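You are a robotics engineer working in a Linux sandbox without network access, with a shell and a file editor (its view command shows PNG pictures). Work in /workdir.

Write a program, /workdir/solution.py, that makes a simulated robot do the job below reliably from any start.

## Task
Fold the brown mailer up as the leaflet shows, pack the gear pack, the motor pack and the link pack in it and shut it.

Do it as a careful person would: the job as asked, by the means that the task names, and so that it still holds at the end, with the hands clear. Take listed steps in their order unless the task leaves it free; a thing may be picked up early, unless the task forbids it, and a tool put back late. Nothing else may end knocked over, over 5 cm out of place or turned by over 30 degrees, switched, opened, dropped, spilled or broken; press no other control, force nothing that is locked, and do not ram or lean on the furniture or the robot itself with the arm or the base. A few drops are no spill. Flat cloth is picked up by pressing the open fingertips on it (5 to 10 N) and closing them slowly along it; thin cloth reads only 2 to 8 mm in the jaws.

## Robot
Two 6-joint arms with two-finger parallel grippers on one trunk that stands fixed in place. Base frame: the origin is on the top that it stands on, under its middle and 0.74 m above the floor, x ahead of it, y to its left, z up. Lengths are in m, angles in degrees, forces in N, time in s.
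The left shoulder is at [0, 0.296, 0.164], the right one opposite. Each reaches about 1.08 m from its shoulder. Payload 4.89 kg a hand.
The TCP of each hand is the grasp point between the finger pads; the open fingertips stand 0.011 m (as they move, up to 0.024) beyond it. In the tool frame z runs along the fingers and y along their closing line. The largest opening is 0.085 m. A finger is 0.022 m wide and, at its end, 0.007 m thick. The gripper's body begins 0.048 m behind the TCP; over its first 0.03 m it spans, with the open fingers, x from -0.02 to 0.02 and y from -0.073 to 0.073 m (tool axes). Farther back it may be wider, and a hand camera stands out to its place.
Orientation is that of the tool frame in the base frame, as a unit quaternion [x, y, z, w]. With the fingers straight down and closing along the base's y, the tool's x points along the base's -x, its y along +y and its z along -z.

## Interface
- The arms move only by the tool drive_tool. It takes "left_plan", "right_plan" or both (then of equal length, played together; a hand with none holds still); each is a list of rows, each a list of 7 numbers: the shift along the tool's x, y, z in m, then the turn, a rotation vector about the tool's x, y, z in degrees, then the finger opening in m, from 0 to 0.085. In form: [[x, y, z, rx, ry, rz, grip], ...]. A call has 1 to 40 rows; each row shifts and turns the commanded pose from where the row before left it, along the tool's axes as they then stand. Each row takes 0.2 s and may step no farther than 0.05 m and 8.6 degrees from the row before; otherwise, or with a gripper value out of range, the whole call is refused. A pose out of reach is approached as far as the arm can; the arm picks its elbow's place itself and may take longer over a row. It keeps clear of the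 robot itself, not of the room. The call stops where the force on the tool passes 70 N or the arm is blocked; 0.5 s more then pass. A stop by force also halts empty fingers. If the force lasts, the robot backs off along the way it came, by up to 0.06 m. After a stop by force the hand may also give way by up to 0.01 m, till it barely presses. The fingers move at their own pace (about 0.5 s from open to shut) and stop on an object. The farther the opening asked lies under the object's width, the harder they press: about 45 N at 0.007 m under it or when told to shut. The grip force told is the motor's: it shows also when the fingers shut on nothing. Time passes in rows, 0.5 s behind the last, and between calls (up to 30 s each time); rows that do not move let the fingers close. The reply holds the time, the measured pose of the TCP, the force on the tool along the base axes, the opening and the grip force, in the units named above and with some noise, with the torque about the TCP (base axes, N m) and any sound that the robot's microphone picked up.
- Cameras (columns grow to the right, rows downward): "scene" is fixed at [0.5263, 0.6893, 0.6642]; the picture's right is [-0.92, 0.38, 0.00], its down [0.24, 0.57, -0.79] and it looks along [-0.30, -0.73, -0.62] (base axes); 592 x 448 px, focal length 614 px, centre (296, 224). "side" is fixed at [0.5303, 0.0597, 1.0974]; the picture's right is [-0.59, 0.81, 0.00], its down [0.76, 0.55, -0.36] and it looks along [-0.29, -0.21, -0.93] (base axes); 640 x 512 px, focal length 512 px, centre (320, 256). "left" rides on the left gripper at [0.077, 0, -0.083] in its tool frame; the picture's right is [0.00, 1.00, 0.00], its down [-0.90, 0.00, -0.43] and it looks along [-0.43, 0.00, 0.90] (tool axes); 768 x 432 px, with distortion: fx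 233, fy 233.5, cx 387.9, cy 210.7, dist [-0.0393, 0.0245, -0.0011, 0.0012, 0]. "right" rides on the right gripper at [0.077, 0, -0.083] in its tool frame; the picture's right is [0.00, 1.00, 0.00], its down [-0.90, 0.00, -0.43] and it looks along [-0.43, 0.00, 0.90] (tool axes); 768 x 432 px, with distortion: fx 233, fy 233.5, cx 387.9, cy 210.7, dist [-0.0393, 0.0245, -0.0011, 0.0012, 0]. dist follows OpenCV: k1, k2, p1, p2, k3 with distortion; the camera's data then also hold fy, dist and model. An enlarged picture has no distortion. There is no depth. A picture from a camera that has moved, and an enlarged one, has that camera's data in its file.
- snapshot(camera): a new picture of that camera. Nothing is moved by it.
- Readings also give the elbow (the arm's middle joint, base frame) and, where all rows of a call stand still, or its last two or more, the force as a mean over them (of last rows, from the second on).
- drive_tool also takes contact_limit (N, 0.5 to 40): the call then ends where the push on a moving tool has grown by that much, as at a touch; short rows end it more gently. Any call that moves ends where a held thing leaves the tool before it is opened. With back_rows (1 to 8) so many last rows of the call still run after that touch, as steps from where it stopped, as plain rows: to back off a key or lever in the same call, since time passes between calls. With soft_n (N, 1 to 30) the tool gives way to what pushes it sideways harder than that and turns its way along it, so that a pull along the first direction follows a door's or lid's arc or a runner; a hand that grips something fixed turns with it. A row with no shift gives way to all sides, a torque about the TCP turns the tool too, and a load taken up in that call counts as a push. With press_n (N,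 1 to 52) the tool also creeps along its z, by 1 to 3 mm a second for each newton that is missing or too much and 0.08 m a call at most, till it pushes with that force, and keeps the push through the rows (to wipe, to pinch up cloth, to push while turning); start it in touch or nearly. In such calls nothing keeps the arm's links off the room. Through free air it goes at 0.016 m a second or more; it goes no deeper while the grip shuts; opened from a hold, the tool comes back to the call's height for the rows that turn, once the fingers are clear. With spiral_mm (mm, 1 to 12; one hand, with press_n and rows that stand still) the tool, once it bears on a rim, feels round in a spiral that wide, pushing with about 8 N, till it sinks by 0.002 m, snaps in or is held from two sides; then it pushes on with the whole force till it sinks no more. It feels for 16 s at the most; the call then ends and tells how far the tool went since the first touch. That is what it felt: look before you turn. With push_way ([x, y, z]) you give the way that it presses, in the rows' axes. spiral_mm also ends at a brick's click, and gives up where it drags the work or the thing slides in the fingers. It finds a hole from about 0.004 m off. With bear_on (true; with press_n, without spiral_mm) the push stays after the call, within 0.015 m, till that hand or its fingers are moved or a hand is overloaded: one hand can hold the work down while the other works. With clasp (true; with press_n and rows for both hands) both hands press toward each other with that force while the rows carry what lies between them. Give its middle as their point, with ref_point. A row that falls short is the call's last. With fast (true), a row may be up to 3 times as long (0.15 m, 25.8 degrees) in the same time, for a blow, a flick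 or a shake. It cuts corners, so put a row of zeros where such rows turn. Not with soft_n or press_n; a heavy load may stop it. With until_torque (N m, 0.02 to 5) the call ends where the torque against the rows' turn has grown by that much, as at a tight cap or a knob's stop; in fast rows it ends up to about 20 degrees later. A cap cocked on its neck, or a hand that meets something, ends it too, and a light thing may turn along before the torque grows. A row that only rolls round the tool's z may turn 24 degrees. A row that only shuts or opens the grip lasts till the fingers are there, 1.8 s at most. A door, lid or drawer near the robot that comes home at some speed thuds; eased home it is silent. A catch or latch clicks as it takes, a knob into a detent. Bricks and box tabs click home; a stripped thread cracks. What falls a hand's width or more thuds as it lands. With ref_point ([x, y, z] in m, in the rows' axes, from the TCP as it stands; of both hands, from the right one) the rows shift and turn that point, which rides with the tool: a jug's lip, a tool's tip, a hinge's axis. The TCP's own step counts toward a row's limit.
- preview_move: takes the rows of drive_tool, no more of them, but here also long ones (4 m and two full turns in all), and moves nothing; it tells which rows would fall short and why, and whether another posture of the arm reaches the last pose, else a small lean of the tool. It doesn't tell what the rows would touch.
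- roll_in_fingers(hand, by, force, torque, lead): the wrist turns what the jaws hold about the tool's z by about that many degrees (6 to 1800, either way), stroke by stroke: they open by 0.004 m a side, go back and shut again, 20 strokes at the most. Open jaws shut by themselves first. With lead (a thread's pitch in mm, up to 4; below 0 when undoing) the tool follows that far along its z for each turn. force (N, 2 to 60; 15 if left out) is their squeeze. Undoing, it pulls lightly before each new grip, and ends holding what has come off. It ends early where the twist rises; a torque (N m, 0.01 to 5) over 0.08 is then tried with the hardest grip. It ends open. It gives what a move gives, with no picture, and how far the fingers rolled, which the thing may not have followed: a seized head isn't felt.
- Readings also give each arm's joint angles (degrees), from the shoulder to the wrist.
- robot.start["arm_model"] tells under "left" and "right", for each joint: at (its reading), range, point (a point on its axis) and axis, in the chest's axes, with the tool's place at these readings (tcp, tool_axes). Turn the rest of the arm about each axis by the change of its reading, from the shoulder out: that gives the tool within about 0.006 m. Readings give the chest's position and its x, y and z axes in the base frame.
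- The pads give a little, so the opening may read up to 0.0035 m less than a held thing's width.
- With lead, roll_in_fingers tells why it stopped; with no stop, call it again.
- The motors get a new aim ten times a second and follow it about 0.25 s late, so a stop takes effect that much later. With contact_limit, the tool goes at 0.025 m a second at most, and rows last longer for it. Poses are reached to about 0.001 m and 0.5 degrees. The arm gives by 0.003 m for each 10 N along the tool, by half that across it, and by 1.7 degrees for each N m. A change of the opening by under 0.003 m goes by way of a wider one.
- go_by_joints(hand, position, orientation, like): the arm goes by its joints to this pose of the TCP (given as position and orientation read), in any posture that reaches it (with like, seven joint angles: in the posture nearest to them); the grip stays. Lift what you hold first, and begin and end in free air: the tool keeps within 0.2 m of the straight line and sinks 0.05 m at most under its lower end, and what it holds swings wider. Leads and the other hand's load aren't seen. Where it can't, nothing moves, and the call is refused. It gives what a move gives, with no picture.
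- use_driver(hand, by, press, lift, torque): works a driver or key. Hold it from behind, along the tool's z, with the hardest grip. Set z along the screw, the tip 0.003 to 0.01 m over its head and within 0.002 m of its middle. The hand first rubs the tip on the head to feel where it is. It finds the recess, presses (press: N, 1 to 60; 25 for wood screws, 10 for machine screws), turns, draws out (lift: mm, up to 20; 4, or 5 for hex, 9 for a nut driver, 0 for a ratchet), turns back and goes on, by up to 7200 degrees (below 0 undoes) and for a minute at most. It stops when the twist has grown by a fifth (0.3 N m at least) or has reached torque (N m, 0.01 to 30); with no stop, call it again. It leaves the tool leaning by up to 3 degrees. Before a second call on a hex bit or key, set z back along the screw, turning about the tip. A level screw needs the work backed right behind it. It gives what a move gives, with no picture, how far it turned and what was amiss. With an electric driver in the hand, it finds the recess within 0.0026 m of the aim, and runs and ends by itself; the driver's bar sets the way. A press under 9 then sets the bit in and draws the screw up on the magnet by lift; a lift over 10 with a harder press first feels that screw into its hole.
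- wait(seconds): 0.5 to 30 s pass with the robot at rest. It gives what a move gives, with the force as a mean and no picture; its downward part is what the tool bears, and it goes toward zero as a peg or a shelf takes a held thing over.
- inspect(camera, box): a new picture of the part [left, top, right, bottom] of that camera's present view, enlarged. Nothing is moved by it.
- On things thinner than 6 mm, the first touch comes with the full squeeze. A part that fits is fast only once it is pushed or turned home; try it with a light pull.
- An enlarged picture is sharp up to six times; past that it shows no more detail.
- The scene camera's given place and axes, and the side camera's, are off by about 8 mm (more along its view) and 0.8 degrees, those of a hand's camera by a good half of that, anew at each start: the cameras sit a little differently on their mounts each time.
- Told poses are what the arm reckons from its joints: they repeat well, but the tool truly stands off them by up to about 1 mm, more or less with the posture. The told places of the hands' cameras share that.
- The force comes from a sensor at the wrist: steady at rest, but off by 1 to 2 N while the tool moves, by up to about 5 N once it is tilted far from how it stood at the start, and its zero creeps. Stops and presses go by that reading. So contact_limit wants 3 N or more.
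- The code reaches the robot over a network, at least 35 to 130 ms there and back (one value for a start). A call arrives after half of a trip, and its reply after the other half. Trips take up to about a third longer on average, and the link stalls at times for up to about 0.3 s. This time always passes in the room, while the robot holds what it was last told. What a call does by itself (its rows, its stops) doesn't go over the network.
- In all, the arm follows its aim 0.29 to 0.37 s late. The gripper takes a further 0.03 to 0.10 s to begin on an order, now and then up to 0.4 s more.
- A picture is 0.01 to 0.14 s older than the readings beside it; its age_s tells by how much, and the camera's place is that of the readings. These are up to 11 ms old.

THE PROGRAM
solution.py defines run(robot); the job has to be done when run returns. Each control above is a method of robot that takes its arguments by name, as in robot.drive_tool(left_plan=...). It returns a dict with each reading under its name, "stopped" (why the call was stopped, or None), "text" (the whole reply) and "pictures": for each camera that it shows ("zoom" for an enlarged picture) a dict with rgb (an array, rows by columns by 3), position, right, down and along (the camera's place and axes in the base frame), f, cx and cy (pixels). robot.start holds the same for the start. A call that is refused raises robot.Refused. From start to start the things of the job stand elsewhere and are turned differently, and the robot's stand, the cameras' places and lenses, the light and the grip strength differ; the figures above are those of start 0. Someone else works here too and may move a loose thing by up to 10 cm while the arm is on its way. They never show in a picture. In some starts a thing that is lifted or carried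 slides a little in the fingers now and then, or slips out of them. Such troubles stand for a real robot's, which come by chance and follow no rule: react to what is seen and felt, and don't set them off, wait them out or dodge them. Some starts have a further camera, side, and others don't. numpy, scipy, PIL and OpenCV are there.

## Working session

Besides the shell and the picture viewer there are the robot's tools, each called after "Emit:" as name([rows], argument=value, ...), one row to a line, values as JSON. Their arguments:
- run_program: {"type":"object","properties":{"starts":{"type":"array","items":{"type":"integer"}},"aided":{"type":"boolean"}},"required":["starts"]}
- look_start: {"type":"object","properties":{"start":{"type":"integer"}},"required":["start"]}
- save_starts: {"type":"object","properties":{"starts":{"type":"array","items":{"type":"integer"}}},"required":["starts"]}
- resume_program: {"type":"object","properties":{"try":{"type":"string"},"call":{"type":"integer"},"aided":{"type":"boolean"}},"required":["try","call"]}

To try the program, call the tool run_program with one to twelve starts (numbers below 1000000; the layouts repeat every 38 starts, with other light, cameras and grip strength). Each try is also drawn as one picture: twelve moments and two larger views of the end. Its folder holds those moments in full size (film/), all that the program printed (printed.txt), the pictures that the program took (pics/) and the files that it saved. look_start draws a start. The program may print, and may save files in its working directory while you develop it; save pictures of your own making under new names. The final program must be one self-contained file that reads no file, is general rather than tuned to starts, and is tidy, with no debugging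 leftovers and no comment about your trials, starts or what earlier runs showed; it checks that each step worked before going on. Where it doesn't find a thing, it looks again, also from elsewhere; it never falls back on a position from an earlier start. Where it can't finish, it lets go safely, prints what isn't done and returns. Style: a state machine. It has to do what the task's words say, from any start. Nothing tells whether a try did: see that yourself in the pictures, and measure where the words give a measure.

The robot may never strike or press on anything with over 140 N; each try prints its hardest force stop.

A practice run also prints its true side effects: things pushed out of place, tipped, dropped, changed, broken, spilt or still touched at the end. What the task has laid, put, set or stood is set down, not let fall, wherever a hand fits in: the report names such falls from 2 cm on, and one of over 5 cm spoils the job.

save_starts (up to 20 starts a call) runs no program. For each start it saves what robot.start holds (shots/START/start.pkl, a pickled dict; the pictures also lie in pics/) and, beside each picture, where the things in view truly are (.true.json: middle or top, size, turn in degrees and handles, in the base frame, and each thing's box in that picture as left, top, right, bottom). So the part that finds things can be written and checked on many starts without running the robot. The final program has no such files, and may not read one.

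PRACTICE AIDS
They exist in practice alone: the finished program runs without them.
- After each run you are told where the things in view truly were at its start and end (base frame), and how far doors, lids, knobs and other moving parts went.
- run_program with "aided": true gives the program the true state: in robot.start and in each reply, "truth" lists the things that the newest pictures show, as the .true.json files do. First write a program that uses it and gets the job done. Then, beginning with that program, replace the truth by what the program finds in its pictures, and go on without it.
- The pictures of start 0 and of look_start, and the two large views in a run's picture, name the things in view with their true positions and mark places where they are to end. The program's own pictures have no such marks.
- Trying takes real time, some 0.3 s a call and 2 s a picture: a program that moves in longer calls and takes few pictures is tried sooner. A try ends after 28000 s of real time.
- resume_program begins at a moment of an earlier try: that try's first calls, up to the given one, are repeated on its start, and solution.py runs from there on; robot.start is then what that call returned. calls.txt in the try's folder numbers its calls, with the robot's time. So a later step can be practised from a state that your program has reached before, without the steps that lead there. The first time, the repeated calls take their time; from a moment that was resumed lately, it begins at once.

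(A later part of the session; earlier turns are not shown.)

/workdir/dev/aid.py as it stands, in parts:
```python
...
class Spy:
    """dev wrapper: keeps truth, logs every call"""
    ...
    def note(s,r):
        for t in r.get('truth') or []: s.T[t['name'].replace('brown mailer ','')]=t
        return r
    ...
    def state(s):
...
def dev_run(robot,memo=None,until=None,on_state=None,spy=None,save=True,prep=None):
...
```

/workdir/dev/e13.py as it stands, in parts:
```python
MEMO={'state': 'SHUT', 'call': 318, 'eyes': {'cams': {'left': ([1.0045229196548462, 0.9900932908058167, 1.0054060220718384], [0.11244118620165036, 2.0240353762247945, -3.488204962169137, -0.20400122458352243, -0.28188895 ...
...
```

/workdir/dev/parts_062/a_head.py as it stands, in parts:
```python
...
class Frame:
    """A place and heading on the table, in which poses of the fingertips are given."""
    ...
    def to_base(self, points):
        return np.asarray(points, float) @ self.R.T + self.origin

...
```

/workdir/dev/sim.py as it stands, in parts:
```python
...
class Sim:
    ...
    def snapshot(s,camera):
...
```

Emit:
resume_program(try="062_start499", call=329, aided=true)

```text
start 499: the program ran to its end; ended at 658 s after 19 calls; force stops 0; side effects: none; picture: runs/068_start499/film.png
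truly, at the start (base frame, m): brown mailer middle [0.356, 0.002, 0.002], turned 101.0 degrees; gear pack middle [0.184, -0.287, 0.008], turned 158.0 degrees; brown mailer inside top [0.352, 0.001, 0.003], turned 101.0 degrees; motor pack middle [0.075, 0.21, 0.009], turned 171.0 degrees; link pack middle [0.207, 0.367, 0.008], turned -127.0 degrees; brown mailer left front ear middle [0.481, -0.112, 0.002], turned to -0.0 degrees (shut 90.0, open 0.0); brown mailer front wall middle [0.457, 0.021, 0.002], turned to 0.0 degrees (shut 90.0, open 0.0); brown mailer left outer wall middle [0.383, -0.14, 0.002], turned to 0.0 degrees (shut 90.0, open 0.0); brown mailer left wall top middle [0.39, -0.18, 0.002], turned to 0.0 degrees (shut 90.0, open 0.0); brown mailer left inner wall middle [0.397, -0.218, 0.002], turned to 0.0 degrees (shut 90.0, open 0.0); brown mailer right front ear middle [0.431, 0.154, 0.002], turned to -0.0 degrees (shut 90.0, open 0.0); brown mailer left back ear middle [0.281, -0.149, 0.002], turned to 0.0 degrees (shut 90.0, open 0.0); brown mailer back wall middle [0.255, -0.017, 0.002], turned to -0.0 degrees (shut 90.0, open 0.0); brown mailer right outer wall middle [0.329, 0.145, 0.002], turned to -0.0 degrees (shut 90.0, open 0.0); brown mailer right wall top middle [0.322, 0.184, 0.002], turned to 0.0 degrees (shut 90.0, open 0.0); brown mailer right back ear middle [0.231, 0.116, 0.002], turned to 0.0 degrees (shut 90.0, open 0.0)
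truly, at the end (base frame, m): brown mailer middle [0.328, 0.002, 0.002], turned -90.0 degrees; brown mailer lid middle [0.328, 0.002, 0.074], turned to 89.4 degrees (shut 90.0, open 0.0); brown mailer tuck flap middle [0.264, 0.002, 0.04], turned to 90.3 degrees (shut 90.0, open 0.0); brown mailer front wall middle [0.261, 0.002, 0.038], turned to 89.2 degrees (shut 90.0, open 0.0); brown mailer right wall top middle [0.328, -0.103, 0.074], turned to 92.4 degrees (shut 90.0, open 0.0); brown mailer left wall top middle [0.328, 0.107, 0.074], turned to 94.0 degrees (shut 90.0, open 0.0); brown mailer right lid wing middle [0.328, -0.095, 0.046], turned to 91.5 degrees (shut 90.0, open 0.0); brown mailer left lid wing middle [0.328, 0.098, 0.046], turned to 90.6 degrees (shut 90.0, open 0.0); brown mailer right front ear middle [0.291, -0.103, 0.037], turned to 89.6 degrees (shut 90.0, open 0.0); brown mailer right inner wall middle [0.328, -0.1, 0.038], turned to 87.0 degrees (shut 90.0, open 0.0); brown mailer left inner wall middle [0.328, 0.103, 0.038], turned to 85.5 degrees (shut 90.0, open 0.0); brown mailer back wall middle [0.394, 0.002, 0.038], turned to 91.0 degrees (shut 90.0, open 0.0); brown mailer right outer wall middle [0.328, -0.107, 0.038], turned to 89.6 degrees (shut 90.0, open 0.0); brown mailer left outer wall middle [0.328, 0.11, 0.038], turned to 89.7 degrees (shut 90.0, open 0.0); brown mailer left back ear middle [0.364, 0.107, 0.036], turned to 89.6 degrees (shut 90.0, open 0.0)
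truly, parts that move: brown mailer left front ear turns from 90 (shut) to 0 (open) degrees: -0 at the start, -0 to -0 on the way, -0 at the end; brown mailer front wall turns from 90 (shut) to 0 (open) degrees: 0 at the start, 0 to 91 on the way, 89.2 at the end; brown mailer left outer wall turns from 90 (shut) to 0 (open) degrees: 0 at the start, 0 to 89.7 on the way, 89.7 at the end; brown mailer left wall top turns from 90 (shut) to 0 (open) degrees: 0 at the start, 0 to 94.1 on the way, 94 at the end; brown mailer left inner wall turns from 90 (shut) to 0 (open) degrees: 0 at the start, 0 to 85.5 on the way, 85.5 at the end; brown mailer right front ear turns from 90 (shut) to 0 (open) degrees: -0 at the start, -0 to 89.6 on the way, 89.6 at the end; brown mailer left back ear turns from 90 (shut) to 0 (open) degrees: 0 at the start, 0 to 89.6 on the way, 89.6 at the end; brown mailer back wall turns from 90 (shut) to 0 (open) degrees: -0 at the start, -0 to 91 on the way, 91 at the end
25 [74, 74, 74, 74, 74, 74, 70, 70, 70, 67, 67, 67, 62, 62, 57, 54, 50, 47, 43, 40, 40, 40, 40, 40, 40]
L=44.9 TF=106.1 tip z=108 margin=5.7 box=0.333
None [-3.3  0.7  2.1]
L=52.4 TF=116.0 tip z=88 margin=12.9 box=0.333
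None [-3.9  1.1  5.1]
L=59.8 TF=114.8 tip z=73 margin=10.7 box=0.333
None [-3.9 -1.1  4.2]
L=67.8 TF=111.2 tip z=57 margin=7.2 box=0.333
None [-2.  -1.1  2.9]
L=72.9 TF=103.6 tip z=46 margin=0.1 box=0.333
None [-2.6 -0.6  0.8]
L=90.4 TF=90.3 tip z=7 margin=1.6 box=0.328
L=90.4 TF=90.3 tip z=7 margin=1.6 box=0.328
L=90.4 TF=90.3 tip z=7 margin=1.6 box=0.328
L=90.4 TF=90.3 tip z=7 margin=1.6 box=0.328
```

```bash
cd /workdir && (echo "MEMO=$(cat /tmp/memo499.txt)"; cat <<'E'
def run(robot):
    spy=Spy(robot); spy.state()
    spy.after=lambda:spy.note(robot.snapshot(camera='side')) if spy.n in range(13,18) else None
    def prep(job,spy):
        shut=job.folder.shut; n=[0]
        def bad(side):
            b=job.eyes.box; n[0]+=1
            if n[0]==1: job.eyes.box=Frame(*b.to_base((0,-6,0))[:2],b.yaw)
            try: shut(side)
            finally: job.eyes.box=b
        job.folder.shut=bad
    dev_run(robot,MEMO,spy=spy,prep=prep)
E
) > dev/e14.py && dev/build dev/e14.py
```

```text
2075 solution.py
```

Emit:
resume_program(try="062_start499", call=318, aided=true)

```text
start 499: the program ran to its end; ended at 685 s after 41 calls; force stops 0; side effects: none; picture: runs/069_start499/film.png
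truly, at the start (base frame, m): brown mailer middle [0.356, 0.002, 0.002], turned 101.0 degrees; gear pack middle [0.184, -0.287, 0.008], turned 158.0 degrees; brown mailer inside top [0.352, 0.001, 0.003], turned 101.0 degrees; motor pack middle [0.075, 0.21, 0.009], turned 171.0 degrees; link pack middle [0.207, 0.367, 0.008], turned -127.0 degrees; brown mailer left front ear middle [0.481, -0.112, 0.002], turned to -0.0 degrees (shut 90.0, open 0.0); brown mailer front wall middle [0.457, 0.021, 0.002], turned to 0.0 degrees (shut 90.0, open 0.0); brown mailer left outer wall middle [0.383, -0.14, 0.002], turned to 0.0 degrees (shut 90.0, open 0.0); brown mailer left wall top middle [0.39, -0.18, 0.002], turned to 0.0 degrees (shut 90.0, open 0.0); brown mailer left inner wall middle [0.397, -0.218, 0.002], turned to 0.0 degrees (shut 90.0, open 0.0); brown mailer right front ear middle [0.431, 0.154, 0.002], turned to -0.0 degrees (shut 90.0, open 0.0); brown mailer left back ear middle [0.281, -0.149, 0.002], turned to 0.0 degrees (shut 90.0, open 0.0); brown mailer back wall middle [0.255, -0.017, 0.002], turned to -0.0 degrees (shut 90.0, open 0.0); brown mailer right outer wall middle [0.329, 0.145, 0.002], turned to -0.0 degrees (shut 90.0, open 0.0); brown mailer right wall top middle [0.322, 0.184, 0.002], turned to 0.0 degrees (shut 90.0, open 0.0); brown mailer right back ear middle [0.231, 0.116, 0.002], turned to 0.0 degrees (shut 90.0, open 0.0)
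truly, at the end (base frame, m): brown mailer left wall top middle [0.324, 0.108, 0.074], turned to 92.9 degrees (shut 90.0, open 0.0); brown mailer right wall top middle [0.323, -0.102, 0.074], turned to 92.1 degrees (shut 90.0, open 0.0); brown mailer left lid wing middle [0.324, 0.1, 0.046], turned to 90.6 degrees (shut 90.0, open 0.0); brown mailer right lid wing middle [0.323, -0.093, 0.046], turned to 91.4 degrees (shut 90.0, open 0.0); brown mailer right front ear middle [0.284, -0.102, 0.039], turned to 89.6 degrees (shut 90.0, open 0.0); brown mailer left outer wall middle [0.324, 0.111, 0.038], turned to 89.6 degrees (shut 90.0, open 0.0); brown mailer right outer wall middle [0.323, -0.106, 0.038], turned to 89.6 degrees (shut 90.0, open 0.0); brown mailer left inner wall middle [0.324, 0.104, 0.038], turned to 86.6 degrees (shut 90.0, open 0.0); brown mailer right inner wall middle [0.323, -0.098, 0.038], turned to 87.3 degrees (shut 90.0, open 0.0); brown mailer lid middle [0.324, 0.003, 0.074], turned to 89.5 degrees (shut 90.0, open 0.0); brown mailer tuck flap middle [0.259, 0.003, 0.04], turned to 89.9 degrees (shut 90.0, open 0.0); brown mailer front wall middle [0.254, 0.003, 0.038], turned to 85.1 degrees (shut 90.0, open 0.0); brown mailer back wall middle [0.389, 0.003, 0.038], turned to 91.0 degrees (shut 90.0, open 0.0)
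truly, parts that move: brown mailer left front ear turns from 90 (shut) to 0 (open) degrees: -0 at the start, -0 to 89.6 on the way, 89.6 at the end; brown mailer front wall turns from 90 (shut) to 0 (open) degrees: 0 at the start, 0 to 91 on the way, 85.1 at the end; brown mailer left outer wall turns from 90 (shut) to 0 (open) degrees: 0 at the start, 0 to 89.7 on the way, 89.6 at the end; brown mailer left wall top turns from 90 (shut) to 0 (open) degrees: 0 at the start, 0 to 94.1 on the way, 92.9 at the end; brown mailer left inner wall turns from 90 (shut) to 0 (open) degrees: 0 at the start, 0 to 86.6 on the way, 86.6 at the end; brown mailer right front ear turns from 90 (shut) to 0 (open) degrees: -0 at the start, -0 to 89.6 on the way, 89.6 at the end; brown mailer left back ear turns from 90 (shut) to 0 (open) degrees: 0 at the start, 0 to 89.6 on the way, 89.6 at the end; brown mailer back wall turns from 90 (shut) to 0 (open) degrees: -0 at the start, -0 to 91.1 on the way, 91 at the end
8s fold_tuck R(15.1,19.8,213.6) F(1,-3,0) w3   | brown(327,1,2,-90,0) gear (332,-50,11,180,0) motor(331,58,12,-179,0) link (331,7,11,0,0) TF=67 L=6
12 630s fold_tuck R(14.8,-27.2,228.0) F(0,-3,-1) w30   | TF=62
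13 635s shut R(-0.1,74.3,184.1) F(2,1,2) w74   | 
14 641s shut R(0.8,-40.6,112.9) F(5,11,34) w46   | brown(333,2,2,-90,1) gear (338,-50,12,180,1) motor(337,59,12,-179,1) link (337,8,12,0,1) TF=99 L=60 BW=91 FW=85
15 643s shut R(0.3,-39.0,116.9) F(1,-1,5) w44 TOUCH  | brown(325,3,2,-89,0) gear (333,-49,11,-179,0) motor(330,60,12,-179,0) link (331,9,11,0,0) TF=98 LWT=93
Trouble with tucking the lid in: the lid does not go down
16 646s leave_back L(-248.7,127.9,53.2) F(1,-2,-0) w0   | brown(329,3,2,-90,0) gear (339,-49,11,-179,0) motor(336,60,12,-179,0) link (337,9,11,0,0) TF=82 L=62 LIW=86
17 647s leave_back L(-279.3,147.2,109.8) F(0,-1,-1) w0   | brown(330,3,2,-90,0)
18 648s release L(-279.2,147.1,109.5) F(1,-1,-1) w14   | 
19 650s let_go L(-278.9,146.6,280.0) F(-0,-0,-0) w14   | 
20 651s release R(0.9,-44.3,118.8) F(1,-1,0) w58   | TF=72 L=60
21 653s let_go R(-0.1,-44.6,281.3) F(0,-1,-0) w58   | TF=62 L=30
22 655s look_from L(-177.2,-31.5,219.8) F(1,-0,-0) w85 R(180.8,-31.3,220.6) F(1,-1,0) w85   | 
   SEE (326,2,270.4) q=0.79 err(0.7,-4.3,0.4) BW=87/91 L=36/30 TF=59/62 RBE=86/90 RFE=86/90 LBE=86/90 LFE=86/90 LIW=90/86 LLW=87/91
== SHUT 342
25 658s back_stop L(-162.8,107.7,62.6) F(1,-1,0) w0   | LFE=90 RFE=90
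26 660s back_stop L(7.3,93.0,52.8) F(0,-1,-0) w0   | 
27 661s back_stop L(7.2,70.4,53.2) F(0,-1,-1) w0   | 
28 664s shut R(-1.0,74.7,183.9) F(1,1,2) w74   | 
29 671s shut R(0.6,-37.4,96.8) F(-1,0,2) w42   | brown(327,3,2,-90,0) gear (336,-50,11,-180,0) motor(334,60,12,-179,0) TF=112 L=70
30 677s shut R(1.1,-46.5,74.9) F(1,-1,2) w44   | brown(323,3,2,-90,0) gear (332,-50,11,-180,0) motor(331,61,12,-180,0) TF=90 L=90
31 678s let_go R(1.0,-46.3,127.9) F(1,-0,-0) w44   | 
32 681s leave_back L(-250.3,131.9,52.4) F(1,-1,-0) w0   | 
33 682s leave_back L(-280.5,151.9,109.0) F(-0,-0,-1) w0   | 
34 685s look_from L(-177.4,-26.2,220.3) F(0,-0,0) w85 R(180.3,-27.0,219.5) F(0,-1,0) w85   | 
   SEE (319,2,269.6) q=0.75 err(0.6,-3.7,-0.4) BW=87/91 L=88/90 TF=90/90 RBE=86/90 RFE=86/90 LBE=86/90 LFE=86/90 LIW=90/87 LLW=87/91
The mailer is folded, packed and shut.
END brown(323,3,2,-90,0) gear (332,-50,11,-180,0) motor(331,61,12,-180,0) link (337,9,11,0,0) LLW=91 RLW=91 TF=90 LWT=93 RWT=92 L=90 LBE=90 LOW=90 RBE=90 ROW=90 LIW=87 BW=91 FW=85 RIW=87 LFE=90 RFE=90
```

```bash
cd /workdir && awk 'length>120' dev/parts/*.py; dev/build && cp solution.py dev/final_070.py && rm -rf dev/parts_070 && cp -r dev/parts dev/parts_070 && diff dev/final_062.py solution.py
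```

```text
1968 solution.py
1358c1358
<         def on_lid(lid, reach=92):
---
>         def on_lid(lid, reach):
1364,1366c1364,1366
<         def astride(lid, tuck, reach):
<             span = self.hinge + rot(X, lid) @ (LID_LENGTH * Z + rot(X, tuck) @ (0, 1.5, reach)) - on_lid(lid)
<             return pushing(lid, bearing(-span[1], span[2]), np.linalg.norm(span))
---
>         def astride(lid, tuck, on_flap, reach=92):
>             span = self.hinge + rot(X, lid) @ (LID_LENGTH * Z + rot(X, tuck) @ (0, 1.5, on_flap)) - on_lid(lid, reach)
>             return pushing(lid, bearing(-span[1], span[2]), np.linalg.norm(span), reach)
1370,1374c1370,1374
<                  astride(42, 105, 38), astride(50, 116, 34), astride(60, 119, 30), astride(68, 114, 26),
<                  astride(74, 104, 20), speed=35, flow=True)
<         rig.move(hand, *[pushing(lid, 0, 44, 98) for lid in (78, 82, 86, 90.5)], speed=30, flow=True,
<                  rest=self.SETTING_ROWS)
<         if self.push(hand, -Z) > 12:
---
>                  astride(42, 105, 38, 90), astride(50, 116, 34, 88), astride(60, 119, 30, 88),
>                  astride(68, 114, 26, 89), astride(74, 104, 20), speed=35, flow=True)
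>         jammed = rig.move(hand, *[pushing(lid, 0, 44, 98) for lid in (78, 82, 86, 90.5)], speed=30, flow=True,
>                           rest=self.SETTING_ROWS, contact_limit=20)
>         if jammed or self.push(hand, -Z) > 12:
```

Emit:
run_program(starts=[586,521,523,524,525,526,528,530,531,532,533,535])

```text
start 586: the program ran to its end; ended at 873 s after 454 calls; force stops 0; side effects: none; picture: runs/070_start586/film.png
truly, at the start (base frame, m): brown mailer middle [0.14, 0.007, 0.002], turned -86.0 degrees; gear pack middle [0.207, 0.366, 0.008], turned -22.0 degrees; brown mailer inside top [0.144, 0.007, 0.003], turned -86.0 degrees; motor pack middle [0.241, -0.38, 0.009], turned 120.0 degrees; link pack middle [0.309, -0.278, 0.008], turned 72.0 degrees; leaflet middle [0.573, -0.04, 0.133], turned -88.0 degrees; brown mailer tuck flap middle [0.441, 0.026, 0.002], turned to -0.0 degrees (shut 90.0, open 0.0); brown mailer lid middle [0.344, 0.02, 0.002], turned to 0.0 degrees (shut 90.0, open 0.0); brown mailer left lid wing middle [0.336, 0.144, 0.002], turned to 0.0 degrees (shut 90.0, open 0.0); brown mailer right lid wing middle [0.352, -0.104, 0.002], turned to 0.0 degrees (shut 90.0, open 0.0)
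truly, at the end (base frame, m): brown mailer middle [0.324, 0.009, 0.002], turned -88.0 degrees; brown mailer inside top [0.328, 0.009, 0.003], turned -88.0 degrees; motor pack middle [0.327, 0.068, 0.012], turned -179.0 degrees; link pack middle [0.327, 0.01, 0.011], turned -178.0 degrees; brown mailer left wall top middle [0.32, 0.114, 0.074], turned to 93.1 degrees (shut 90.0, open 0.0); brown mailer right wall top middle [0.328, -0.097, 0.075], turned to 90.6 degrees (shut 90.0, open 0.0); brown mailer left lid wing middle [0.321, 0.104, 0.046], turned to 92.3 degrees (shut 90.0, open 0.0); brown mailer left outer wall middle [0.32, 0.117, 0.038], turned to 89.6 degrees (shut 90.0, open 0.0); brown mailer left front ear middle [0.284, 0.112, 0.037], turned to 89.6 degrees (shut 90.0, open 0.0); brown mailer right lid wing middle [0.327, -0.088, 0.046], turned to 91.6 degrees (shut 90.0, open 0.0); brown mailer left inner wall middle [0.321, 0.11, 0.038], turned to 86.3 degrees (shut 90.0, open 0.0); brown mailer right front ear middle [0.291, -0.098, 0.037], turned to 89.6 degrees (shut 90.0, open 0.0); brown mailer right outer wall middle [0.328, -0.1, 0.038], turned to 89.6 degrees (shut 90.0, open 0.0); brown mailer right inner wall middle [0.327, -0.093, 0.038], turned to 88.9 degrees (shut 90.0, open 0.0); brown mailer left back ear middle [0.356, 0.115, 0.036], turned to 89.6 degrees (shut 90.0, open 0.0); brown mailer right back ear middle [0.363, -0.095, 0.036], turned to 89.6 degrees (shut 90.0, open 0.0)
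truly, parts that move: brown mailer tuck flap turns from 90 (shut) to 0 (open) degrees: -0 at the start, -0 to 115.6 on the way, 89.8 at the end; brown mailer lid turns from 90 (shut) to 0 (open) degrees: 0 at the start, -84 to 89.9 on the way, 89.9 at the end; brown mailer left lid wing turns from 90 (shut) to 0 (open) degrees: 0 at the start, 0 to 159.8 on the way, 92.3 at the end; brown mailer right lid wing turns from 90 (shut) to 0 (open) degrees: 0 at the start, -0.4 to 158.6 on the way, 91.6 at the end; brown mailer right back ear turns from 90 (shut) to 0 (open) degrees: 0 at the start, -78.6 to 148.6 on the way, 89.6 at the end; brown mailer left back ear turns from 90 (shut) to 0 (open) degrees: 0 at the start, -78.6 to 146.7 on the way, 89.6 at the end; brown mailer right inner wall turns from 90 (shut) to 0 (open) degrees: 0 at the start, -0.4 to 120.3 on the way, 88.9 at the end; brown mailer right wall top turns from 90 (shut) to 0 (open) degrees: 0 at the start, 0 to 91.4 on the way, 90.6 at the end
Trouble with raising the front wall: the fingers did not close on the gear pack
The mailer is folded, packed and shut.

start 521: the program ran to its end; ended at 588 s after 302 calls; force stops 0; side effects: none; picture: runs/070_start521/film.png
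truly, at the start (base frame, m): brown mailer middle [0.251, -0.093, 0.002], turned 69.0 degrees; gear pack middle [0.249, -0.419, 0.008], turned -17.0 degrees; brown mailer inside top [0.247, -0.092, 0.003], turned 69.0 degrees; motor pack middle [0.028, 0.227, 0.009], turned -170.0 degrees; link pack middle [0.3, 0.387, 0.008], turned 139.0 degrees; brown mailer right inner wall middle [0.33, 0.117, 0.002], turned to 0.0 degrees (shut 90.0, open 0.0); brown mailer right front ear middle [0.394, -0.002, 0.002], turned to -0.0 degrees (shut 90.0, open 0.0); brown mailer front wall middle [0.347, -0.129, 0.002], turned to 0.0 degrees (shut 90.0, open 0.0); brown mailer right wall top middle [0.316, 0.08, 0.002], turned to 0.0 degrees (shut 90.0, open 0.0); brown mailer left front ear middle [0.299, -0.255, 0.002], turned to -0.0 degrees (shut 90.0, open 0.0); brown mailer right outer wall middle [0.302, 0.043, 0.002], turned to -0.0 degrees (shut 90.0, open 0.0)
truly, at the end (base frame, m): brown mailer middle [0.33, 0.005, 0.002], turned -90.0 degrees; gear pack middle [0.336, -0.046, 0.011], turned 0.0 degrees; brown mailer inside top [0.334, 0.005, 0.003], turned -90.0 degrees; motor pack middle [0.334, 0.063, 0.012], turned 1.0 degrees; link pack middle [0.336, 0.009, 0.011], turned -180.0 degrees; brown mailer left wall top middle [0.33, 0.11, 0.074], turned to 92.1 degrees (shut 90.0, open 0.0); brown mailer right wall top middle [0.331, -0.101, 0.075], turned to 89.4 degrees (shut 90.0, open 0.0); brown mailer left lid wing middle [0.33, 0.101, 0.046], turned to 92.0 degrees (shut 90.0, open 0.0); brown mailer right lid wing middle [0.331, -0.091, 0.046], turned to 92.0 degrees (shut 90.0, open 0.0); brown mailer left outer wall middle [0.33, 0.113, 0.038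], turned to 89.6 degrees (shut 90.0, open 0.0); brown mailer left front ear middle [0.293, 0.109, 0.037], turned to 89.6 degrees (shut 90.0, open 0.0); brown mailer right outer wall middle [0.331, -0.104, 0.038], turned to 89.6 degrees (shut 90.0, open 0.0); brown mailer right front ear middle [0.294, -0.101, 0.037], turned to 89.6 degrees (shut 90.0, open 0.0); brown mailer left inner wall middle [0.33, 0.106, 0.038], turned to 87.3 degrees (shut 90.0, open 0.0); brown mailer right inner wall middle [0.331, -0.097, 0.039], turned to 90.1 degrees (shut 90.0, open 0.0); brown mailer left back ear middle [0.366, 0.11, 0.036], turned to 89.6 degrees (shut 90.0, open 0.0)
truly, parts that move: brown mailer right inner wall turns from 90 (shut) to 0 (open) degrees: 0 at the start, -0.8 to 119.8 on the way, 90.1 at the end; brown mailer right front ear turns from 90 (shut) to 0 (open) degrees: -0 at the start, -76.4 to 149.8 on the way, 89.6 at the end; brown mailer front wall turns from 90 (shut) to 0 (open) degrees: 0 at the start, 0 to 160.9 on the way, 89.7 at the end; brown mailer right wall top turns from 90 (shut) to 0 (open) degrees: 0 at the start, 0 to 90.4 on the way, 89.4 at the end; brown mailer left front ear turns from 90 (shut) to 0 (open) degrees: -0 at the start, -76.4 to 149.7 on the way, 89.6 at the end; brown mailer right outer wall turns from 90 (shut) to 0 (open) degrees: -0 at the start, -0.1 to 90.4 on the way, 89.6 at the end; brown mailer left outer wall turns from 90 (shut) to 0 (open) degrees: 0 at the start, -0.1 to 90.4 on the way, 89.6 at the end; brown mailer left wall top turns from 90 (shut) to 0 (open) degrees: 0 at the start, 0 to 92.8 on the way, 92.1 at the end
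The mailer is folded, packed and shut.

start 523: the program ran to its end; ended at 644 s after 327 calls; force stops 0; side effects: none; picture: runs/070_start523/film.png
truly, at the start (base frame, m): brown mailer middle [0.262, 0.0, 0.002], turned 113.0 degrees; gear pack middle [0.088, -0.297, 0.008], turned 78.0 degrees; brown mailer inside top [0.258, -0.002, 0.003], turned 113.0 degrees; motor pack middle [0.314, 0.307, 0.009], turned 9.0 degrees; link pack middle [0.215, 0.377, 0.008], turned 108.0 degrees; brown mailer left front ear middle [0.409, -0.084, 0.002], turned to -0.0 degrees (shut 90.0, open 0.0); brown mailer front wall middle [0.356, 0.041, 0.002], turned to 0.0 degrees (shut 90.0, open 0.0); brown mailer left wall top middle [0.335, -0.17, 0.002], turned to 0.0 degrees (shut 90.0, open 0.0); brown mailer left outer wall middle [0.319, -0.133, 0.002], turned to 0.0 degrees (shut 90.0, open 0.0); brown mailer left inner wall middle [0.351, -0.206, 0.002], turned to 0.0 degrees (shut 90.0, open 0.0); brown mailer right front ear middle [0.301, 0.164, 0.002], turned to -0.0 degrees (shut 90.0, open 0.0); brown mailer left back ear middle [0.222, -0.165, 0.002], turned to 0.0 degrees (shut 90.0, open 0.0)
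truly, at the end (base frame, m): brown mailer middle [0.33, -0.003, 0.002], turned -89.0 degrees; gear pack middle [0.333, -0.057, 0.011], turned -179.0 degrees; brown mailer inside top [0.334, -0.003, 0.003], turned -89.0 degrees; motor pack middle [0.334, 0.056, 0.012], turned -179.0 degrees; link pack middle [0.333, 0.0, 0.011], turned -180.0 degrees; brown mailer left wall top middle [0.328, 0.102, 0.074], turned to 94.0 degrees (shut 90.0, open 0.0); brown mailer right wall top middle [0.332, -0.108, 0.075], turned to 90.8 degrees (shut 90.0, open 0.0); brown mailer right lid wing middle [0.332, -0.099, 0.046], turned to 90.7 degrees (shut 90.0, open 0.0); brown mailer left lid wing middle [0.328, 0.093, 0.046], turned to 93.0 degrees (shut 90.0, open 0.0); brown mailer left outer wall middle [0.328, 0.106, 0.038], turned to 89.7 degrees (shut 90.0, open 0.0); brown mailer right front ear middle [0.296, -0.109, 0.037], turned to 89.6 degrees (shut 90.0, open 0.0); brown mailer right outer wall middle [0.332, -0.111, 0.038], turned to 89.6 degrees (shut 90.0, open 0.0); brown mailer left front ear middle [0.291, 0.102, 0.037], turned to 89.6 degrees (shut 90.0, open 0.0); brown mailer right inner wall middle [0.332, -0.104, 0.038], turned to 88.6 degrees (shut 90.0, open 0.0); brown mailer left inner wall middle [0.328, 0.099, 0.038], turned to 85.4 degrees (shut 90.0, open 0.0); brown mailer left back ear middle [0.364, 0.103, 0.036], turned to 89.6 degrees (shut 90.0, open 0.0)
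truly, parts that move: brown mailer left front ear turns from 90 (shut) to 0 (open) degrees: -0 at the start, -76.7 to 149.6 on the way, 89.6 at the end; brown mailer front wall turns from 90 (shut) to 0 (open) degrees: 0 at the start, 0 to 160.9 on the way, 89.2 at the end; brown mailer left wall top turns from 90 (shut) to 0 (open) degrees: 0 at the start, 0 to 98.5 on the way, 94 at the end; brown mailer left outer wall turns from 90 (shut) to 0 (open) degrees: 0 at the start, -0.1 to 90.4 on the way, 89.7 at the end; brown mailer left inner wall turns from 90 (shut) to 0 (open) degrees: 0 at the start, -0.1 to 109.1 on the way, 85.4 at the end; brown mailer right front ear turns from 90 (shut) to 0 (open) degrees: -0 at the start, -76.7 to 150.8 on the way, 89.6 at the end; brown mailer left back ear turns from 90 (shut) to 0 (open) degrees: 0 at the start, -76.4 to 147.9 on the way, 89.6 at the end; brown mailer right outer wall turns from 90 (shut) to 0 (open) degrees: -0 at the start, -0.1 to 90.4 on the way, 89.6 at the end
The mailer is folded, packed and shut.

start 524: the program ran to its end; ended at 621 s after 317 calls; force stops 0; side effects: none; picture: runs/070_start524/film.png
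truly, at the start (base frame, m): brown mailer middle [0.266, -0.066, 0.002], turned 121.0 degrees; gear pack middle [0.263, -0.538, 0.008], turned -10.0 degrees; brown mailer inside top [0.263, -0.068, 0.003], turned 121.0 degrees; motor pack middle [0.35, 0.184, 0.009], turned -96.0 degrees; link pack middle [0.318, 0.287, 0.008], turned -90.0 degrees; brown mailer front wall middle [0.355, -0.014, 0.002], turned to 0.0 degrees (shut 90.0, open 0.0); brown mailer right front ear middle [0.285, 0.102, 0.002], turned to -0.0 degrees (shut 90.0, open 0.0); brown mailer left inner wall middle [0.38, -0.259, 0.002], turned to 0.0 degrees (shut 90.0, open 0.0); brown mailer left front ear middle [0.423, -0.131, 0.002], turned to -0.0 degrees (shut 90.0, open 0.0); brown mailer left wall top middle [0.36, -0.225, 0.002], turned to 0.0 degrees (shut 90.0, open 0.0); brown mailer left outer wall middle [0.34, -0.191, 0.002], turned to 0.0 degrees (shut 90.0, open 0.0); brown mailer left back ear middle [0.248, -0.234, 0.002], turned to 0.0 degrees (shut 90.0, open 0.0); brown mailer right outer wall middle [0.193, 0.059, 0.002], turned to -0.0 degrees (shut 90.0, open 0.0); brown mailer right wall top middle [0.172, 0.093, 0.002], turned to 0.0 degrees (shut 90.0, open 0.0)
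truly, at the end (base frame, m): brown mailer middle [0.319, -0.002, 0.002], turned -88.0 degrees; gear pack middle [0.323, -0.054, 0.011], turned 1.0 degrees; brown mailer inside top [0.323, -0.002, 0.003], turned -88.0 degrees; motor pack middle [0.32, 0.057, 0.012], turned 1.0 degrees; link pack middle [0.321, 0.003, 0.011], turned 1.0 degrees; brown mailer right wall top middle [0.323, -0.107, 0.075], turned to 87.3 degrees (shut 90.0, open 0.0); brown mailer left wall top middle [0.316, 0.103, 0.075], turned to 90.1 degrees (shut 90.0, open 0.0); brown mailer right lid wing middle [0.323, -0.099, 0.046], turned to 90.5 degrees (shut 90.0, open 0.0); brown mailer left lid wing middle [0.316, 0.094, 0.046], turned to 92.8 degrees (shut 90.0, open 0.0); brown mailer right front ear middle [0.286, -0.108, 0.037], turned to 89.6 degrees (shut 90.0, open 0.0); brown mailer right outer wall middle [0.323, -0.11, 0.038], turned to 89.6 degrees (shut 90.0, open 0.0); brown mailer left outer wall middle [0.315, 0.107, 0.038], turned to 89.6 degrees (shut 90.0, open 0.0); brown mailer right inner wall middle [0.322, -0.103, 0.039], turned to 92.2 degrees (shut 90.0, open 0.0); brown mailer left inner wall middle [0.316, 0.099, 0.039], turned to 89.3 degrees (shut 90.0, open 0.0); brown mailer left back ear middle [0.352, 0.104, 0.036], turned to 89.6 degrees (shut 90.0, open 0.0); brown mailer right back ear middle [0.358, -0.106, 0.036], turned to 89.6 degrees (shut 90.0, open 0.0)
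truly, parts that move: brown mailer front wall turns from 90 (shut) to 0 (open) degrees: 0 at the start, 0 to 160.7 on the way, 89.8 at the end; brown mailer right front ear turns from 90 (shut) to 0 (open) degrees: -0 at the start, -75.9 to 150.1 on the way, 89.6 at the end; brown mailer left inner wall turns from 90 (shut) to 0 (open) degrees: 0 at the start, -0.4 to 110.3 on the way, 89.3 at the end; brown mailer left front ear turns from 90 (shut) to 0 (open) degrees: -0 at the start, -75.9 to 150 on the way, 89.6 at the end; brown mailer left wall top turns from 90 (shut) to 0 (open) degrees: 0 at the start, 0 to 91.4 on the way, 90.1 at the end; brown mailer left outer wall turns from 90 (shut) to 0 (open) degrees: 0 at the start, -0.1 to 90.4 on the way, 89.6 at the end; brown mailer left back ear turns from 90 (shut) to 0 (open) degrees: 0 at the start, -78.1 to 146.6 on the way, 89.6 at the end; brown mailer right outer wall turns from 90 (shut) to 0 (open) degrees: -0 at the start, -0.1 to 90.4 on the way, 89.6 at the end
The mailer is folded, packed and shut.

start 525: the program ran to its end; ended at 612 s after 316 calls; force stops 0; side effects: none; picture: runs/070_start525/film.png
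truly, at the start (base frame, m): brown mailer middle [0.282, -0.094, 0.002], turned 74.0 degrees; gear pack middle [0.3, -0.537, 0.008], turned 131.0 degrees; brown mailer inside top [0.278, -0.093, 0.003], turned 74.0 degrees; motor pack middle [0.202, 0.169, 0.009], turned 170.0 degrees; link pack middle [0.186, 0.315, 0.008], turned 67.0 degrees; brown mailer left front ear middle [0.342, -0.252, 0.002], turned to -0.0 degrees (shut 90.0, open 0.0); brown mailer right front ear middle [0.417, 0.008, 0.002], turned to -0.0 degrees (shut 90.0, open 0.0); brown mailer right inner wall middle [0.344, 0.122, 0.002], turned to 0.0 degrees (shut 90.0, open 0.0); brown mailer right wall top middle [0.333, 0.084, 0.002], turned to 0.0 degrees (shut 90.0, open 0.0); brown mailer right outer wall middle [0.322, 0.046, 0.002], turned to -0.0 degrees (shut 90.0, open 0.0); brown mailer left inner wall middle [0.22, -0.309, 0.002], turned to 0.0 degrees (shut 90.0, open 0.0); brown mailer left wall top middle [0.231, -0.271, 0.002], turned to 0.0 degrees (shut 90.0, open 0.0); brown mailer front wall middle [0.381, -0.122, 0.002], turned to 0.0 degrees (shut 90.0, open 0.0); brown mailer left outer wall middle [0.242, -0.233, 0.002], turned to 0.0 degrees (shut 90.0, open 0.0); brown mailer right back ear middle [0.222, 0.064, 0.002], turned to 0.0 degrees (shut 90.0, open 0.0)
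truly, at the end (base frame, m): brown mailer middle [0.327, 0.0, 0.002], turned -90.0 degrees; gear pack middle [0.332, -0.052, 0.011], turned -180.0 degrees; brown mailer inside top [0.331, 0.0, 0.003], turned -90.0 degrees; motor pack middle [0.331, 0.058, 0.012], turned -1.0 degrees; link pack middle [0.333, 0.004, 0.011], turned 0.0 degrees; brown mailer left wall top middle [0.327, 0.105, 0.074], turned to 94.2 degrees (shut 90.0, open 0.0); brown mailer right wall top middle [0.327, -0.105, 0.075], turned to 90.4 degrees (shut 90.0, open 0.0); brown mailer left lid wing middle [0.327, 0.096, 0.046], turned to 91.2 degrees (shut 90.0, open 0.0); brown mailer right lid wing middle [0.327, -0.096, 0.046], turned to 93.1 degrees (shut 90.0, open 0.0); brown mailer left outer wall middle [0.327, 0.108, 0.038], turned to 89.7 degrees (shut 90.0, open 0.0); brown mailer right outer wall middle [0.327, -0.109, 0.038], turned to 89.6 degrees (shut 90.0, open 0.0); brown mailer left front ear middle [0.29, 0.105, 0.037], turned to 89.6 degrees (shut 90.0, open 0.0); brown mailer right front ear middle [0.29, -0.105, 0.037], turned to 89.6 degrees (shut 90.0, open 0.0); brown mailer left inner wall middle [0.327, 0.101, 0.038], turned to 85.2 degrees (shut 90.0, open 0.0); brown mailer right inner wall middle [0.327, -0.102, 0.038], turned to 89.0 degrees (shut 90.0, open 0.0); brown mailer left back ear middle [0.363, 0.105, 0.036], turned to 89.6 degrees (shut 90.0, open 0.0)
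truly, parts that move: brown mailer left front ear turns from 90 (shut) to 0 (open) degrees: -0 at the start, -76.5 to 150.5 on the way, 89.6 at the end; brown mailer right front ear turns from 90 (shut) to 0 (open) degrees: -0 at the start, -76.5 to 150.4 on the way, 89.6 at the end; brown mailer right inner wall turns from 90 (shut) to 0 (open) degrees: 0 at the start, -0.4 to 121.5 on the way, 89 at the end; brown mailer right wall top turns from 90 (shut) to 0 (open) degrees: 0 at the start, 0 to 91.8 on the way, 90.4 at the end; brown mailer right outer wall turns from 90 (shut) to 0 (open) degrees: -0 at the start, -0.1 to 90.4 on the way, 89.6 at the end; brown mailer left inner wall turns from 90 (shut) to 0 (open) degrees: 0 at the start, -0.4 to 109.3 on the way, 85.2 at the end; brown mailer left wall top turns from 90 (shut) to 0 (open) degrees: 0 at the start, 0 to 98.3 on the way, 94.2 at the end; brown mailer front wall turns from 90 (shut) to 0 (open) degrees: 0 at the start, 0 to 160.9 on the way, 89.2 at the end
The mailer is folded, packed and shut.

start 526: the program ran to its end; ended at 592 s after 314 calls; force stops 0; side effects: none; picture: runs/070_start526/film.png
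truly, at the start (base frame, m): brown mailer middle [0.31, 0.023, 0.002], turned 84.0 degrees; gear pack middle [0.245, -0.377, 0.008], turned -107.0 degrees; brown mailer inside top [0.306, 0.024, 0.003], turned 84.0 degrees; motor pack middle [0.26, 0.385, 0.009], turned -122.0 degrees; link pack middle [0.156, 0.295, 0.008], turned 139.0 degrees; brown mailer front wall middle [0.413, 0.013, 0.002], turned to 0.0 degrees (shut 90.0, open 0.0); brown mailer left front ear middle [0.398, -0.121, 0.002], turned to -0.0 degrees (shut 90.0, open 0.0); brown mailer right front ear middle [0.425, 0.148, 0.002], turned to -0.0 degrees (shut 90.0, open 0.0); brown mailer left outer wall middle [0.296, -0.121, 0.002], turned to 0.0 degrees (shut 90.0, open 0.0); brown mailer left wall top middle [0.292, -0.161, 0.002], turned to 0.0 degrees (shut 90.0, open 0.0); brown mailer right outer wall middle [0.325, 0.168, 0.002], turned to -0.0 degrees (shut 90.0, open 0.0); brown mailer left inner wall middle [0.288, -0.2, 0.002], turned to 0.0 degrees (shut 90.0, open 0.0)
truly, at the end (base frame, m): brown mailer middle [0.327, -0.002, 0.002], turned -90.0 degrees; gear pack middle [0.33, -0.054, 0.011], turned -180.0 degrees; brown mailer inside top [0.331, -0.002, 0.003], turned -90.0 degrees; motor pack middle [0.332, 0.058, 0.012], turned 0.0 degrees; link pack middle [0.332, 0.001, 0.011], turned 180.0 degrees; brown mailer right wall top middle [0.327, -0.107, 0.075], turned to 89.2 degrees (shut 90.0, open 0.0); brown mailer left wall top middle [0.326, 0.104, 0.074], turned to 92.2 degrees (shut 90.0, open 0.0); brown mailer right lid wing middle [0.327, -0.098, 0.046], turned to 90.3 degrees (shut 90.0, open 0.0); brown mailer left lid wing middle [0.326, 0.094,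 0.046], turned to 92.3 degrees (shut 90.0, open 0.0); brown mailer right front ear middle [0.29, -0.107, 0.037], turned to 89.6 degrees (shut 90.0, open 0.0); brown mailer right outer wall middle [0.327, -0.11, 0.038], turned to 89.6 degrees (shut 90.0, open 0.0); brown mailer left front ear middle [0.289, 0.103, 0.037], turned to 89.6 degrees (shut 90.0, open 0.0); brown mailer left outer wall middle [0.326, 0.107, 0.038], turned to 89.6 degrees (shut 90.0, open 0.0); brown mailer right inner wall middle [0.327, -0.103, 0.039], turned to 90.2 degrees (shut 90.0, open 0.0); brown mailer left inner wall middle [0.326, 0.1, 0.038], turned to 87.2 degrees (shut 90.0, open 0.0); brown mailer right back ear middle [0.363, -0.106, 0.036], turned to 89.6 degrees (shut 90.0, open 0.0)
truly, parts that move: brown mailer front wall turns from 90 (shut) to 0 (open) degrees: 0 at the start, 0 to 160.9 on the way, 89.3 at the end; brown mailer left front ear turns from 90 (shut) to 0 (open) degrees: -0 at the start, -76.5 to 150.2 on the way, 89.6 at the end; brown mailer right front ear turns from 90 (shut) to 0 (open) degrees: -0 at the start, -76.5 to 150.5 on the way, 89.6 at the end; brown mailer left outer wall turns from 90 (shut) to 0 (open) degrees: 0 at the start, -0.1 to 90.4 on the way, 89.6 at the end; brown mailer left wall top turns from 90 (shut) to 0 (open) degrees: 0 at the start, 0 to 93 on the way, 92.2 at the end; brown mailer right outer wall turns from 90 (shut) to 0 (open) degrees: -0 at the start, -0.1 to 90.4 on the way, 89.6 at the end; brown mailer left inner wall turns from 90 (shut) to 0 (open) degrees: 0 at the start, -0.3 to 109.2 on the way, 87.2 at the end; brown mailer right inner wall turns from 90 (shut) to 0 (open) degrees: 0 at the start, -0.2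 to 121.2 on the way, 90.2 at the end
The mailer is folded, packed and shut.

start 528: the program ran to its end; ended at 604 s after 308 calls; force stops 0; side effects: none; picture: runs/070_start528/film.png
truly, at the start (base frame, m): brown mailer middle [0.26, -0.001, 0.002], turned 99.0 degrees; gear pack middle [0.228, -0.367, 0.008], turned 108.0 degrees; brown mailer inside top [0.256, -0.001, 0.003], turned 99.0 degrees; motor pack middle [0.28, 0.397, 0.009], turned -139.0 degrees; link pack middle [0.035, 0.277, 0.008], turned -103.0 degrees; brown mailer left front ear middle [0.382, -0.118, 0.002], turned to -0.0 degrees (shut 90.0, open 0.0); brown mailer front wall middle [0.361, 0.016, 0.002], turned to 0.0 degrees (shut 90.0, open 0.0); brown mailer left outer wall middle [0.283, -0.144, 0.002], turned to 0.0 degrees (shut 90.0, open 0.0); brown mailer left wall top middle [0.289, -0.183, 0.002], turned to 0.0 degrees (shut 90.0, open 0.0); brown mailer left inner wall middle [0.296, -0.222, 0.002], turned to 0.0 degrees (shut 90.0, open 0.0); brown mailer right front ear middle [0.338, 0.149, 0.002], turned to -0.0 degrees (shut 90.0, open 0.0)
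truly, at the end (base frame, m): brown mailer middle [0.32, 0.004, 0.002], turned -88.0 degrees; gear pack middle [0.327, -0.049, 0.011], turned -178.0 degrees; brown mailer inside top [0.324, 0.004, 0.003], turned -88.0 degrees; motor pack middle [0.324, 0.061, 0.012], turned -179.0 degrees; link pack middle [0.324, 0.005, 0.011], turned 2.0 degrees; brown mailer left wall top middle [0.317, 0.109, 0.074], turned to 92.0 degrees (shut 90.0, open 0.0); brown mailer right wall top middle [0.323, -0.101, 0.075], turned to 88.5 degrees (shut 90.0, open 0.0); brown mailer left lid wing middle [0.319, 0.099, 0.046], turned to 93.9 degrees (shut 90.0, open 0.0); brown mailer right lid wing middle [0.324, -0.092, 0.046], turned to 91.2 degrees (shut 90.0, open 0.0); brown mailer left outer wall middle [0.317, 0.112, 0.038], turned to 89.6 degrees (shut 90.0, open 0.0); brown mailer right front ear middle [0.287, -0.102, 0.037], turned to 89.6 degrees (shut 90.0, open 0.0); brown mailer right outer wall middle [0.323, -0.105, 0.038], turned to 89.6 degrees (shut 90.0, open 0.0); brown mailer left front ear middle [0.281, 0.108, 0.037], turned to 89.6 degrees (shut 90.0, open 0.0); brown mailer left inner wall middle [0.317, 0.105, 0.038], turned to 87.4 degrees (shut 90.0, open 0.0); brown mailer right inner wall middle [0.323, -0.097, 0.039], turned to 90.9 degrees (shut 90.0, open 0.0); brown mailer left back ear middle [0.353, 0.11, 0.037], turned to 89.6 degrees (shut 90.0, open 0.0)
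truly, parts that move: brown mailer left front ear turns from 90 (shut) to 0 (open) degrees: -0 at the start, -75.8 to 150 on the way, 89.6 at the end; brown mailer front wall turns from 90 (shut) to 0 (open) degrees: 0 at the start, 0 to 160.7 on the way, 90.4 at the end; brown mailer left outer wall turns from 90 (shut) to 0 (open) degrees: 0 at the start, -0.1 to 90.3 on the way, 89.6 at the end; brown mailer left wall top turns from 90 (shut) to 0 (open) degrees: 0 at the start, 0 to 92.9 on the way, 92 at the end; brown mailer left inner wall turns from 90 (shut) to 0 (open) degrees: 0 at the start, -0.2 to 109.3 on the way, 87.4 at the end; brown mailer right front ear turns from 90 (shut) to 0 (open) degrees: -0 at the start, -75.8 to 150.7 on the way, 89.6 at the end; brown mailer right wall top turns from 90 (shut) to 0 (open) degrees: 0 at the start, 0 to 89.6 on the way, 88.5 at the end; brown mailer right inner wall turns from 90 (shut) to 0 (open) degrees: 0 at the start, -0.3 to 120 on the way, 90.9 at the end
The mailer is folded, packed and shut.

start 530: the program ran to its end; ended at 633 s after 334 calls; force stops 0; side effects: none; picture: runs/070_start530/film.png
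truly, at the start (base frame, m): brown mailer middle [0.246, -0.018, 0.002], turned 71.0 degrees; gear pack middle [0.31, -0.463, 0.008], turned -106.0 degrees; brown mailer inside top [0.242, -0.017, 0.003], turned 71.0 degrees; motor pack middle [0.27, 0.331, 0.009], turned 170.0 degrees; link pack middle [0.16, 0.327, 0.008], turned 170.0 degrees; brown mailer front wall middle [0.343, -0.053, 0.002], turned to 0.0 degrees (shut 90.0, open 0.0); brown mailer left front ear middle [0.297, -0.18, 0.002], turned to -0.0 degrees (shut 90.0, open 0.0); brown mailer right inner wall middle [0.32, 0.193, 0.002], turned to 0.0 degrees (shut 90.0, open 0.0); brown mailer right front ear middle [0.387, 0.075, 0.002], turned to -0.0 degrees (shut 90.0, open 0.0); brown mailer right wall top middle [0.307, 0.156, 0.002], turned to 0.0 degrees (shut 90.0, open 0.0)
truly, at the end (base frame, m): brown mailer middle [0.325, -0.002, 0.002], turned -89.0 degrees; gear pack middle [0.33, -0.052, 0.011], turned 1.0 degrees; brown mailer inside top [0.329, -0.002, 0.003], turned -89.0 degrees; motor pack middle [0.327, 0.058, 0.012], turned 1.0 degrees; link pack middle [0.328, 0.003, 0.011], turned -179.0 degrees; brown mailer right wall top middle [0.327, -0.107, 0.075], turned to 88.1 degrees (shut 90.0, open 0.0); brown mailer left wall top middle [0.322, 0.103, 0.074], turned to 91.3 degrees (shut 90.0, open 0.0); brown mailer right lid wing middle [0.326, -0.097, 0.046], turned to 92.7 degrees (shut 90.0, open 0.0); brown mailer left lid wing middle [0.322, 0.095, 0.046], turned to 91.3 degrees (shut 90.0, open 0.0); brown mailer right front ear middle [0.29, -0.108, 0.037], turned to 89.6 degrees (shut 90.0, open 0.0); brown mailer right outer wall middle [0.327, -0.11, 0.038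], turned to 89.6 degrees (shut 90.0, open 0.0); brown mailer left outer wall middle [0.322, 0.107, 0.038], turned to 89.6 degrees (shut 90.0, open 0.0); brown mailer left front ear middle [0.286, 0.103, 0.037], turned to 89.6 degrees (shut 90.0, open 0.0); brown mailer right inner wall middle [0.327, -0.103, 0.039], turned to 91.3 degrees (shut 90.0, open 0.0); brown mailer left inner wall middle [0.322, 0.1, 0.038], turned to 88.1 degrees (shut 90.0, open 0.0); brown mailer left back ear middle [0.358, 0.104, 0.036], turned to 89.6 degrees (shut 90.0, open 0.0)
truly, parts that move: brown mailer front wall turns from 90 (shut) to 0 (open) degrees: 0 at the start, 0 to 160.9 on the way, 89.2 at the end; brown mailer left front ear turns from 90 (shut) to 0 (open) degrees: -0 at the start, -76.7 to 149.9 on the way, 89.6 at the end; brown mailer right inner wall turns from 90 (shut) to 0 (open) degrees: 0 at the start, -0.6 to 120.2 on the way, 91.3 at the end; brown mailer right front ear turns from 90 (shut) to 0 (open) degrees: -0 at the start, -76.7 to 149.9 on the way, 89.6 at the end; brown mailer right wall top turns from 90 (shut) to 0 (open) degrees: 0 at the start, 0 to 89.3 on the way, 88.1 at the end; brown mailer right outer wall turns from 90 (shut) to 0 (open) degrees: -0 at the start, -0.1 to 90.4 on the way, 89.6 at the end; brown mailer left outer wall turns from 90 (shut) to 0 (open) degrees: 0 at the start, -0.1 to 90.4 on the way, 89.6 at the end; brown mailer left wall top turns from 90 (shut) to 0 (open) degrees: 0 at the start, 0 to 92.2 on the way, 91.3 at the end
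Trouble with packing the motor pack: the fingers did not close on the motor pack
The mailer is folded, packed and shut.

start 531: the program ran to its end; ended at 639 s after 328 calls; force stops 0; side effects: none; picture: runs/070_start531/film.png
truly, at the start (base frame, m): brown mailer middle [0.269, -0.055, 0.002], turned 112.0 degrees; gear pack middle [0.346, -0.368, 0.008], turned -153.0 degrees; brown mailer inside top [0.265, -0.056, 0.003], turned 112.0 degrees; motor pack middle [0.378, 0.231, 0.009], turned -83.0 degrees; link pack middle [0.223, 0.289, 0.008], turned 119.0 degrees; brown mailer left front ear middle [0.414, -0.142, 0.002], turned to -0.0 degrees (shut 90.0, open 0.0); brown mailer left inner wall middle [0.353, -0.263, 0.002], turned to 0.0 degrees (shut 90.0, open 0.0); brown mailer left wall top middle [0.338, -0.226, 0.002], turned to 0.0 degrees (shut 90.0, open 0.0); brown mailer left outer wall middle [0.323, -0.189, 0.002], turned to 0.0 degrees (shut 90.0, open 0.0); brown mailer front wall middle [0.364, -0.016, 0.002], turned to 0.0 degrees (shut 90.0, open 0.0); brown mailer right front ear middle [0.312, 0.109, 0.002], turned to -0.0 degrees (shut 90.0, open 0.0); brown mailer left back ear middle [0.225, -0.218, 0.002], turned to 0.0 degrees (shut 90.0, open 0.0)
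truly, at the end (base frame, m): brown mailer middle [0.326, 0.0, 0.002], turned -89.0 degrees; gear pack middle [0.331, -0.054, 0.011], turned 1.0 degrees; brown mailer inside top [0.33, 0.0, 0.003], turned -89.0 degrees; motor pack middle [0.33, 0.06, 0.012], turned -180.0 degrees; link pack middle [0.327, 0.001, 0.011], turned 179.0 degrees; brown mailer left wall top middle [0.324, 0.105, 0.074], turned to 92.7 degrees (shut 90.0, open 0.0); brown mailer right wall top middle [0.328, -0.105, 0.075], turned to 89.9 degrees (shut 90.0, open 0.0); brown mailer left lid wing middle [0.325, 0.096, 0.046], turned to 92.0 degrees (shut 90.0, open 0.0); brown mailer right lid wing middle [0.329, -0.096, 0.046], turned to 91.4 degrees (shut 90.0, open 0.0); brown mailer left outer wall middle [0.324, 0.109, 0.038], turned to 89.6 degrees (shut 90.0, open 0.0); brown mailer right outer wall middle [0.328, -0.108, 0.038], turned to 89.6 degrees (shut 90.0, open 0.0); brown mailer right front ear middle [0.292, -0.105, 0.036], turned to 89.6 degrees (shut 90.0, open 0.0); brown mailer left front ear middle [0.288, 0.105, 0.036], turned to 89.6 degrees (shut 90.0, open 0.0); brown mailer right inner wall middle [0.327, -0.101, 0.039], turned to 89.5 degrees (shut 90.0, open 0.0); brown mailer left inner wall middle [0.324, 0.102, 0.038], turned to 86.7 degrees (shut 90.0, open 0.0); brown mailer left back ear middle [0.36, 0.106, 0.037], turned to 89.6 degrees (shut 90.0, open 0.0)
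truly, parts that move: brown mailer left front ear turns from 90 (shut) to 0 (open) degrees: -0 at the start, -76.2 to 150.7 on the way, 89.6 at the end; brown mailer left inner wall turns from 90 (shut) to 0 (open) degrees: 0 at the start, -0.5 to 109.4 on the way, 86.7 at the end; brown mailer left wall top turns from 90 (shut) to 0 (open) degrees: 0 at the start, 0 to 93.3 on the way, 92.7 at the end; brown mailer left outer wall turns from 90 (shut) to 0 (open) degrees: 0 at the start, -0.1 to 90.4 on the way, 89.6 at the end; brown mailer front wall turns from 90 (shut) to 0 (open) degrees: 0 at the start, 0 to 160.8 on the way, 90.6 at the end; brown mailer right front ear turns from 90 (shut) to 0 (open) degrees: -0 at the start, -76.2 to 149.6 on the way, 89.6 at the end; brown mailer left back ear turns from 90 (shut) to 0 (open) degrees: 0 at the start, -77.9 to 148.4 on the way, 89.6 at the end; brown mailer right wall top turns from 90 (shut) to 0 (open) degrees: 0 at the start, 0 to 91.1 on the way, 89.9 at the end
The mailer is folded, packed and shut.

start 532: the program ran to its end; ended at 621 s after 314 calls; force stops 0; side effects: none; picture: runs/070_start532/film.png
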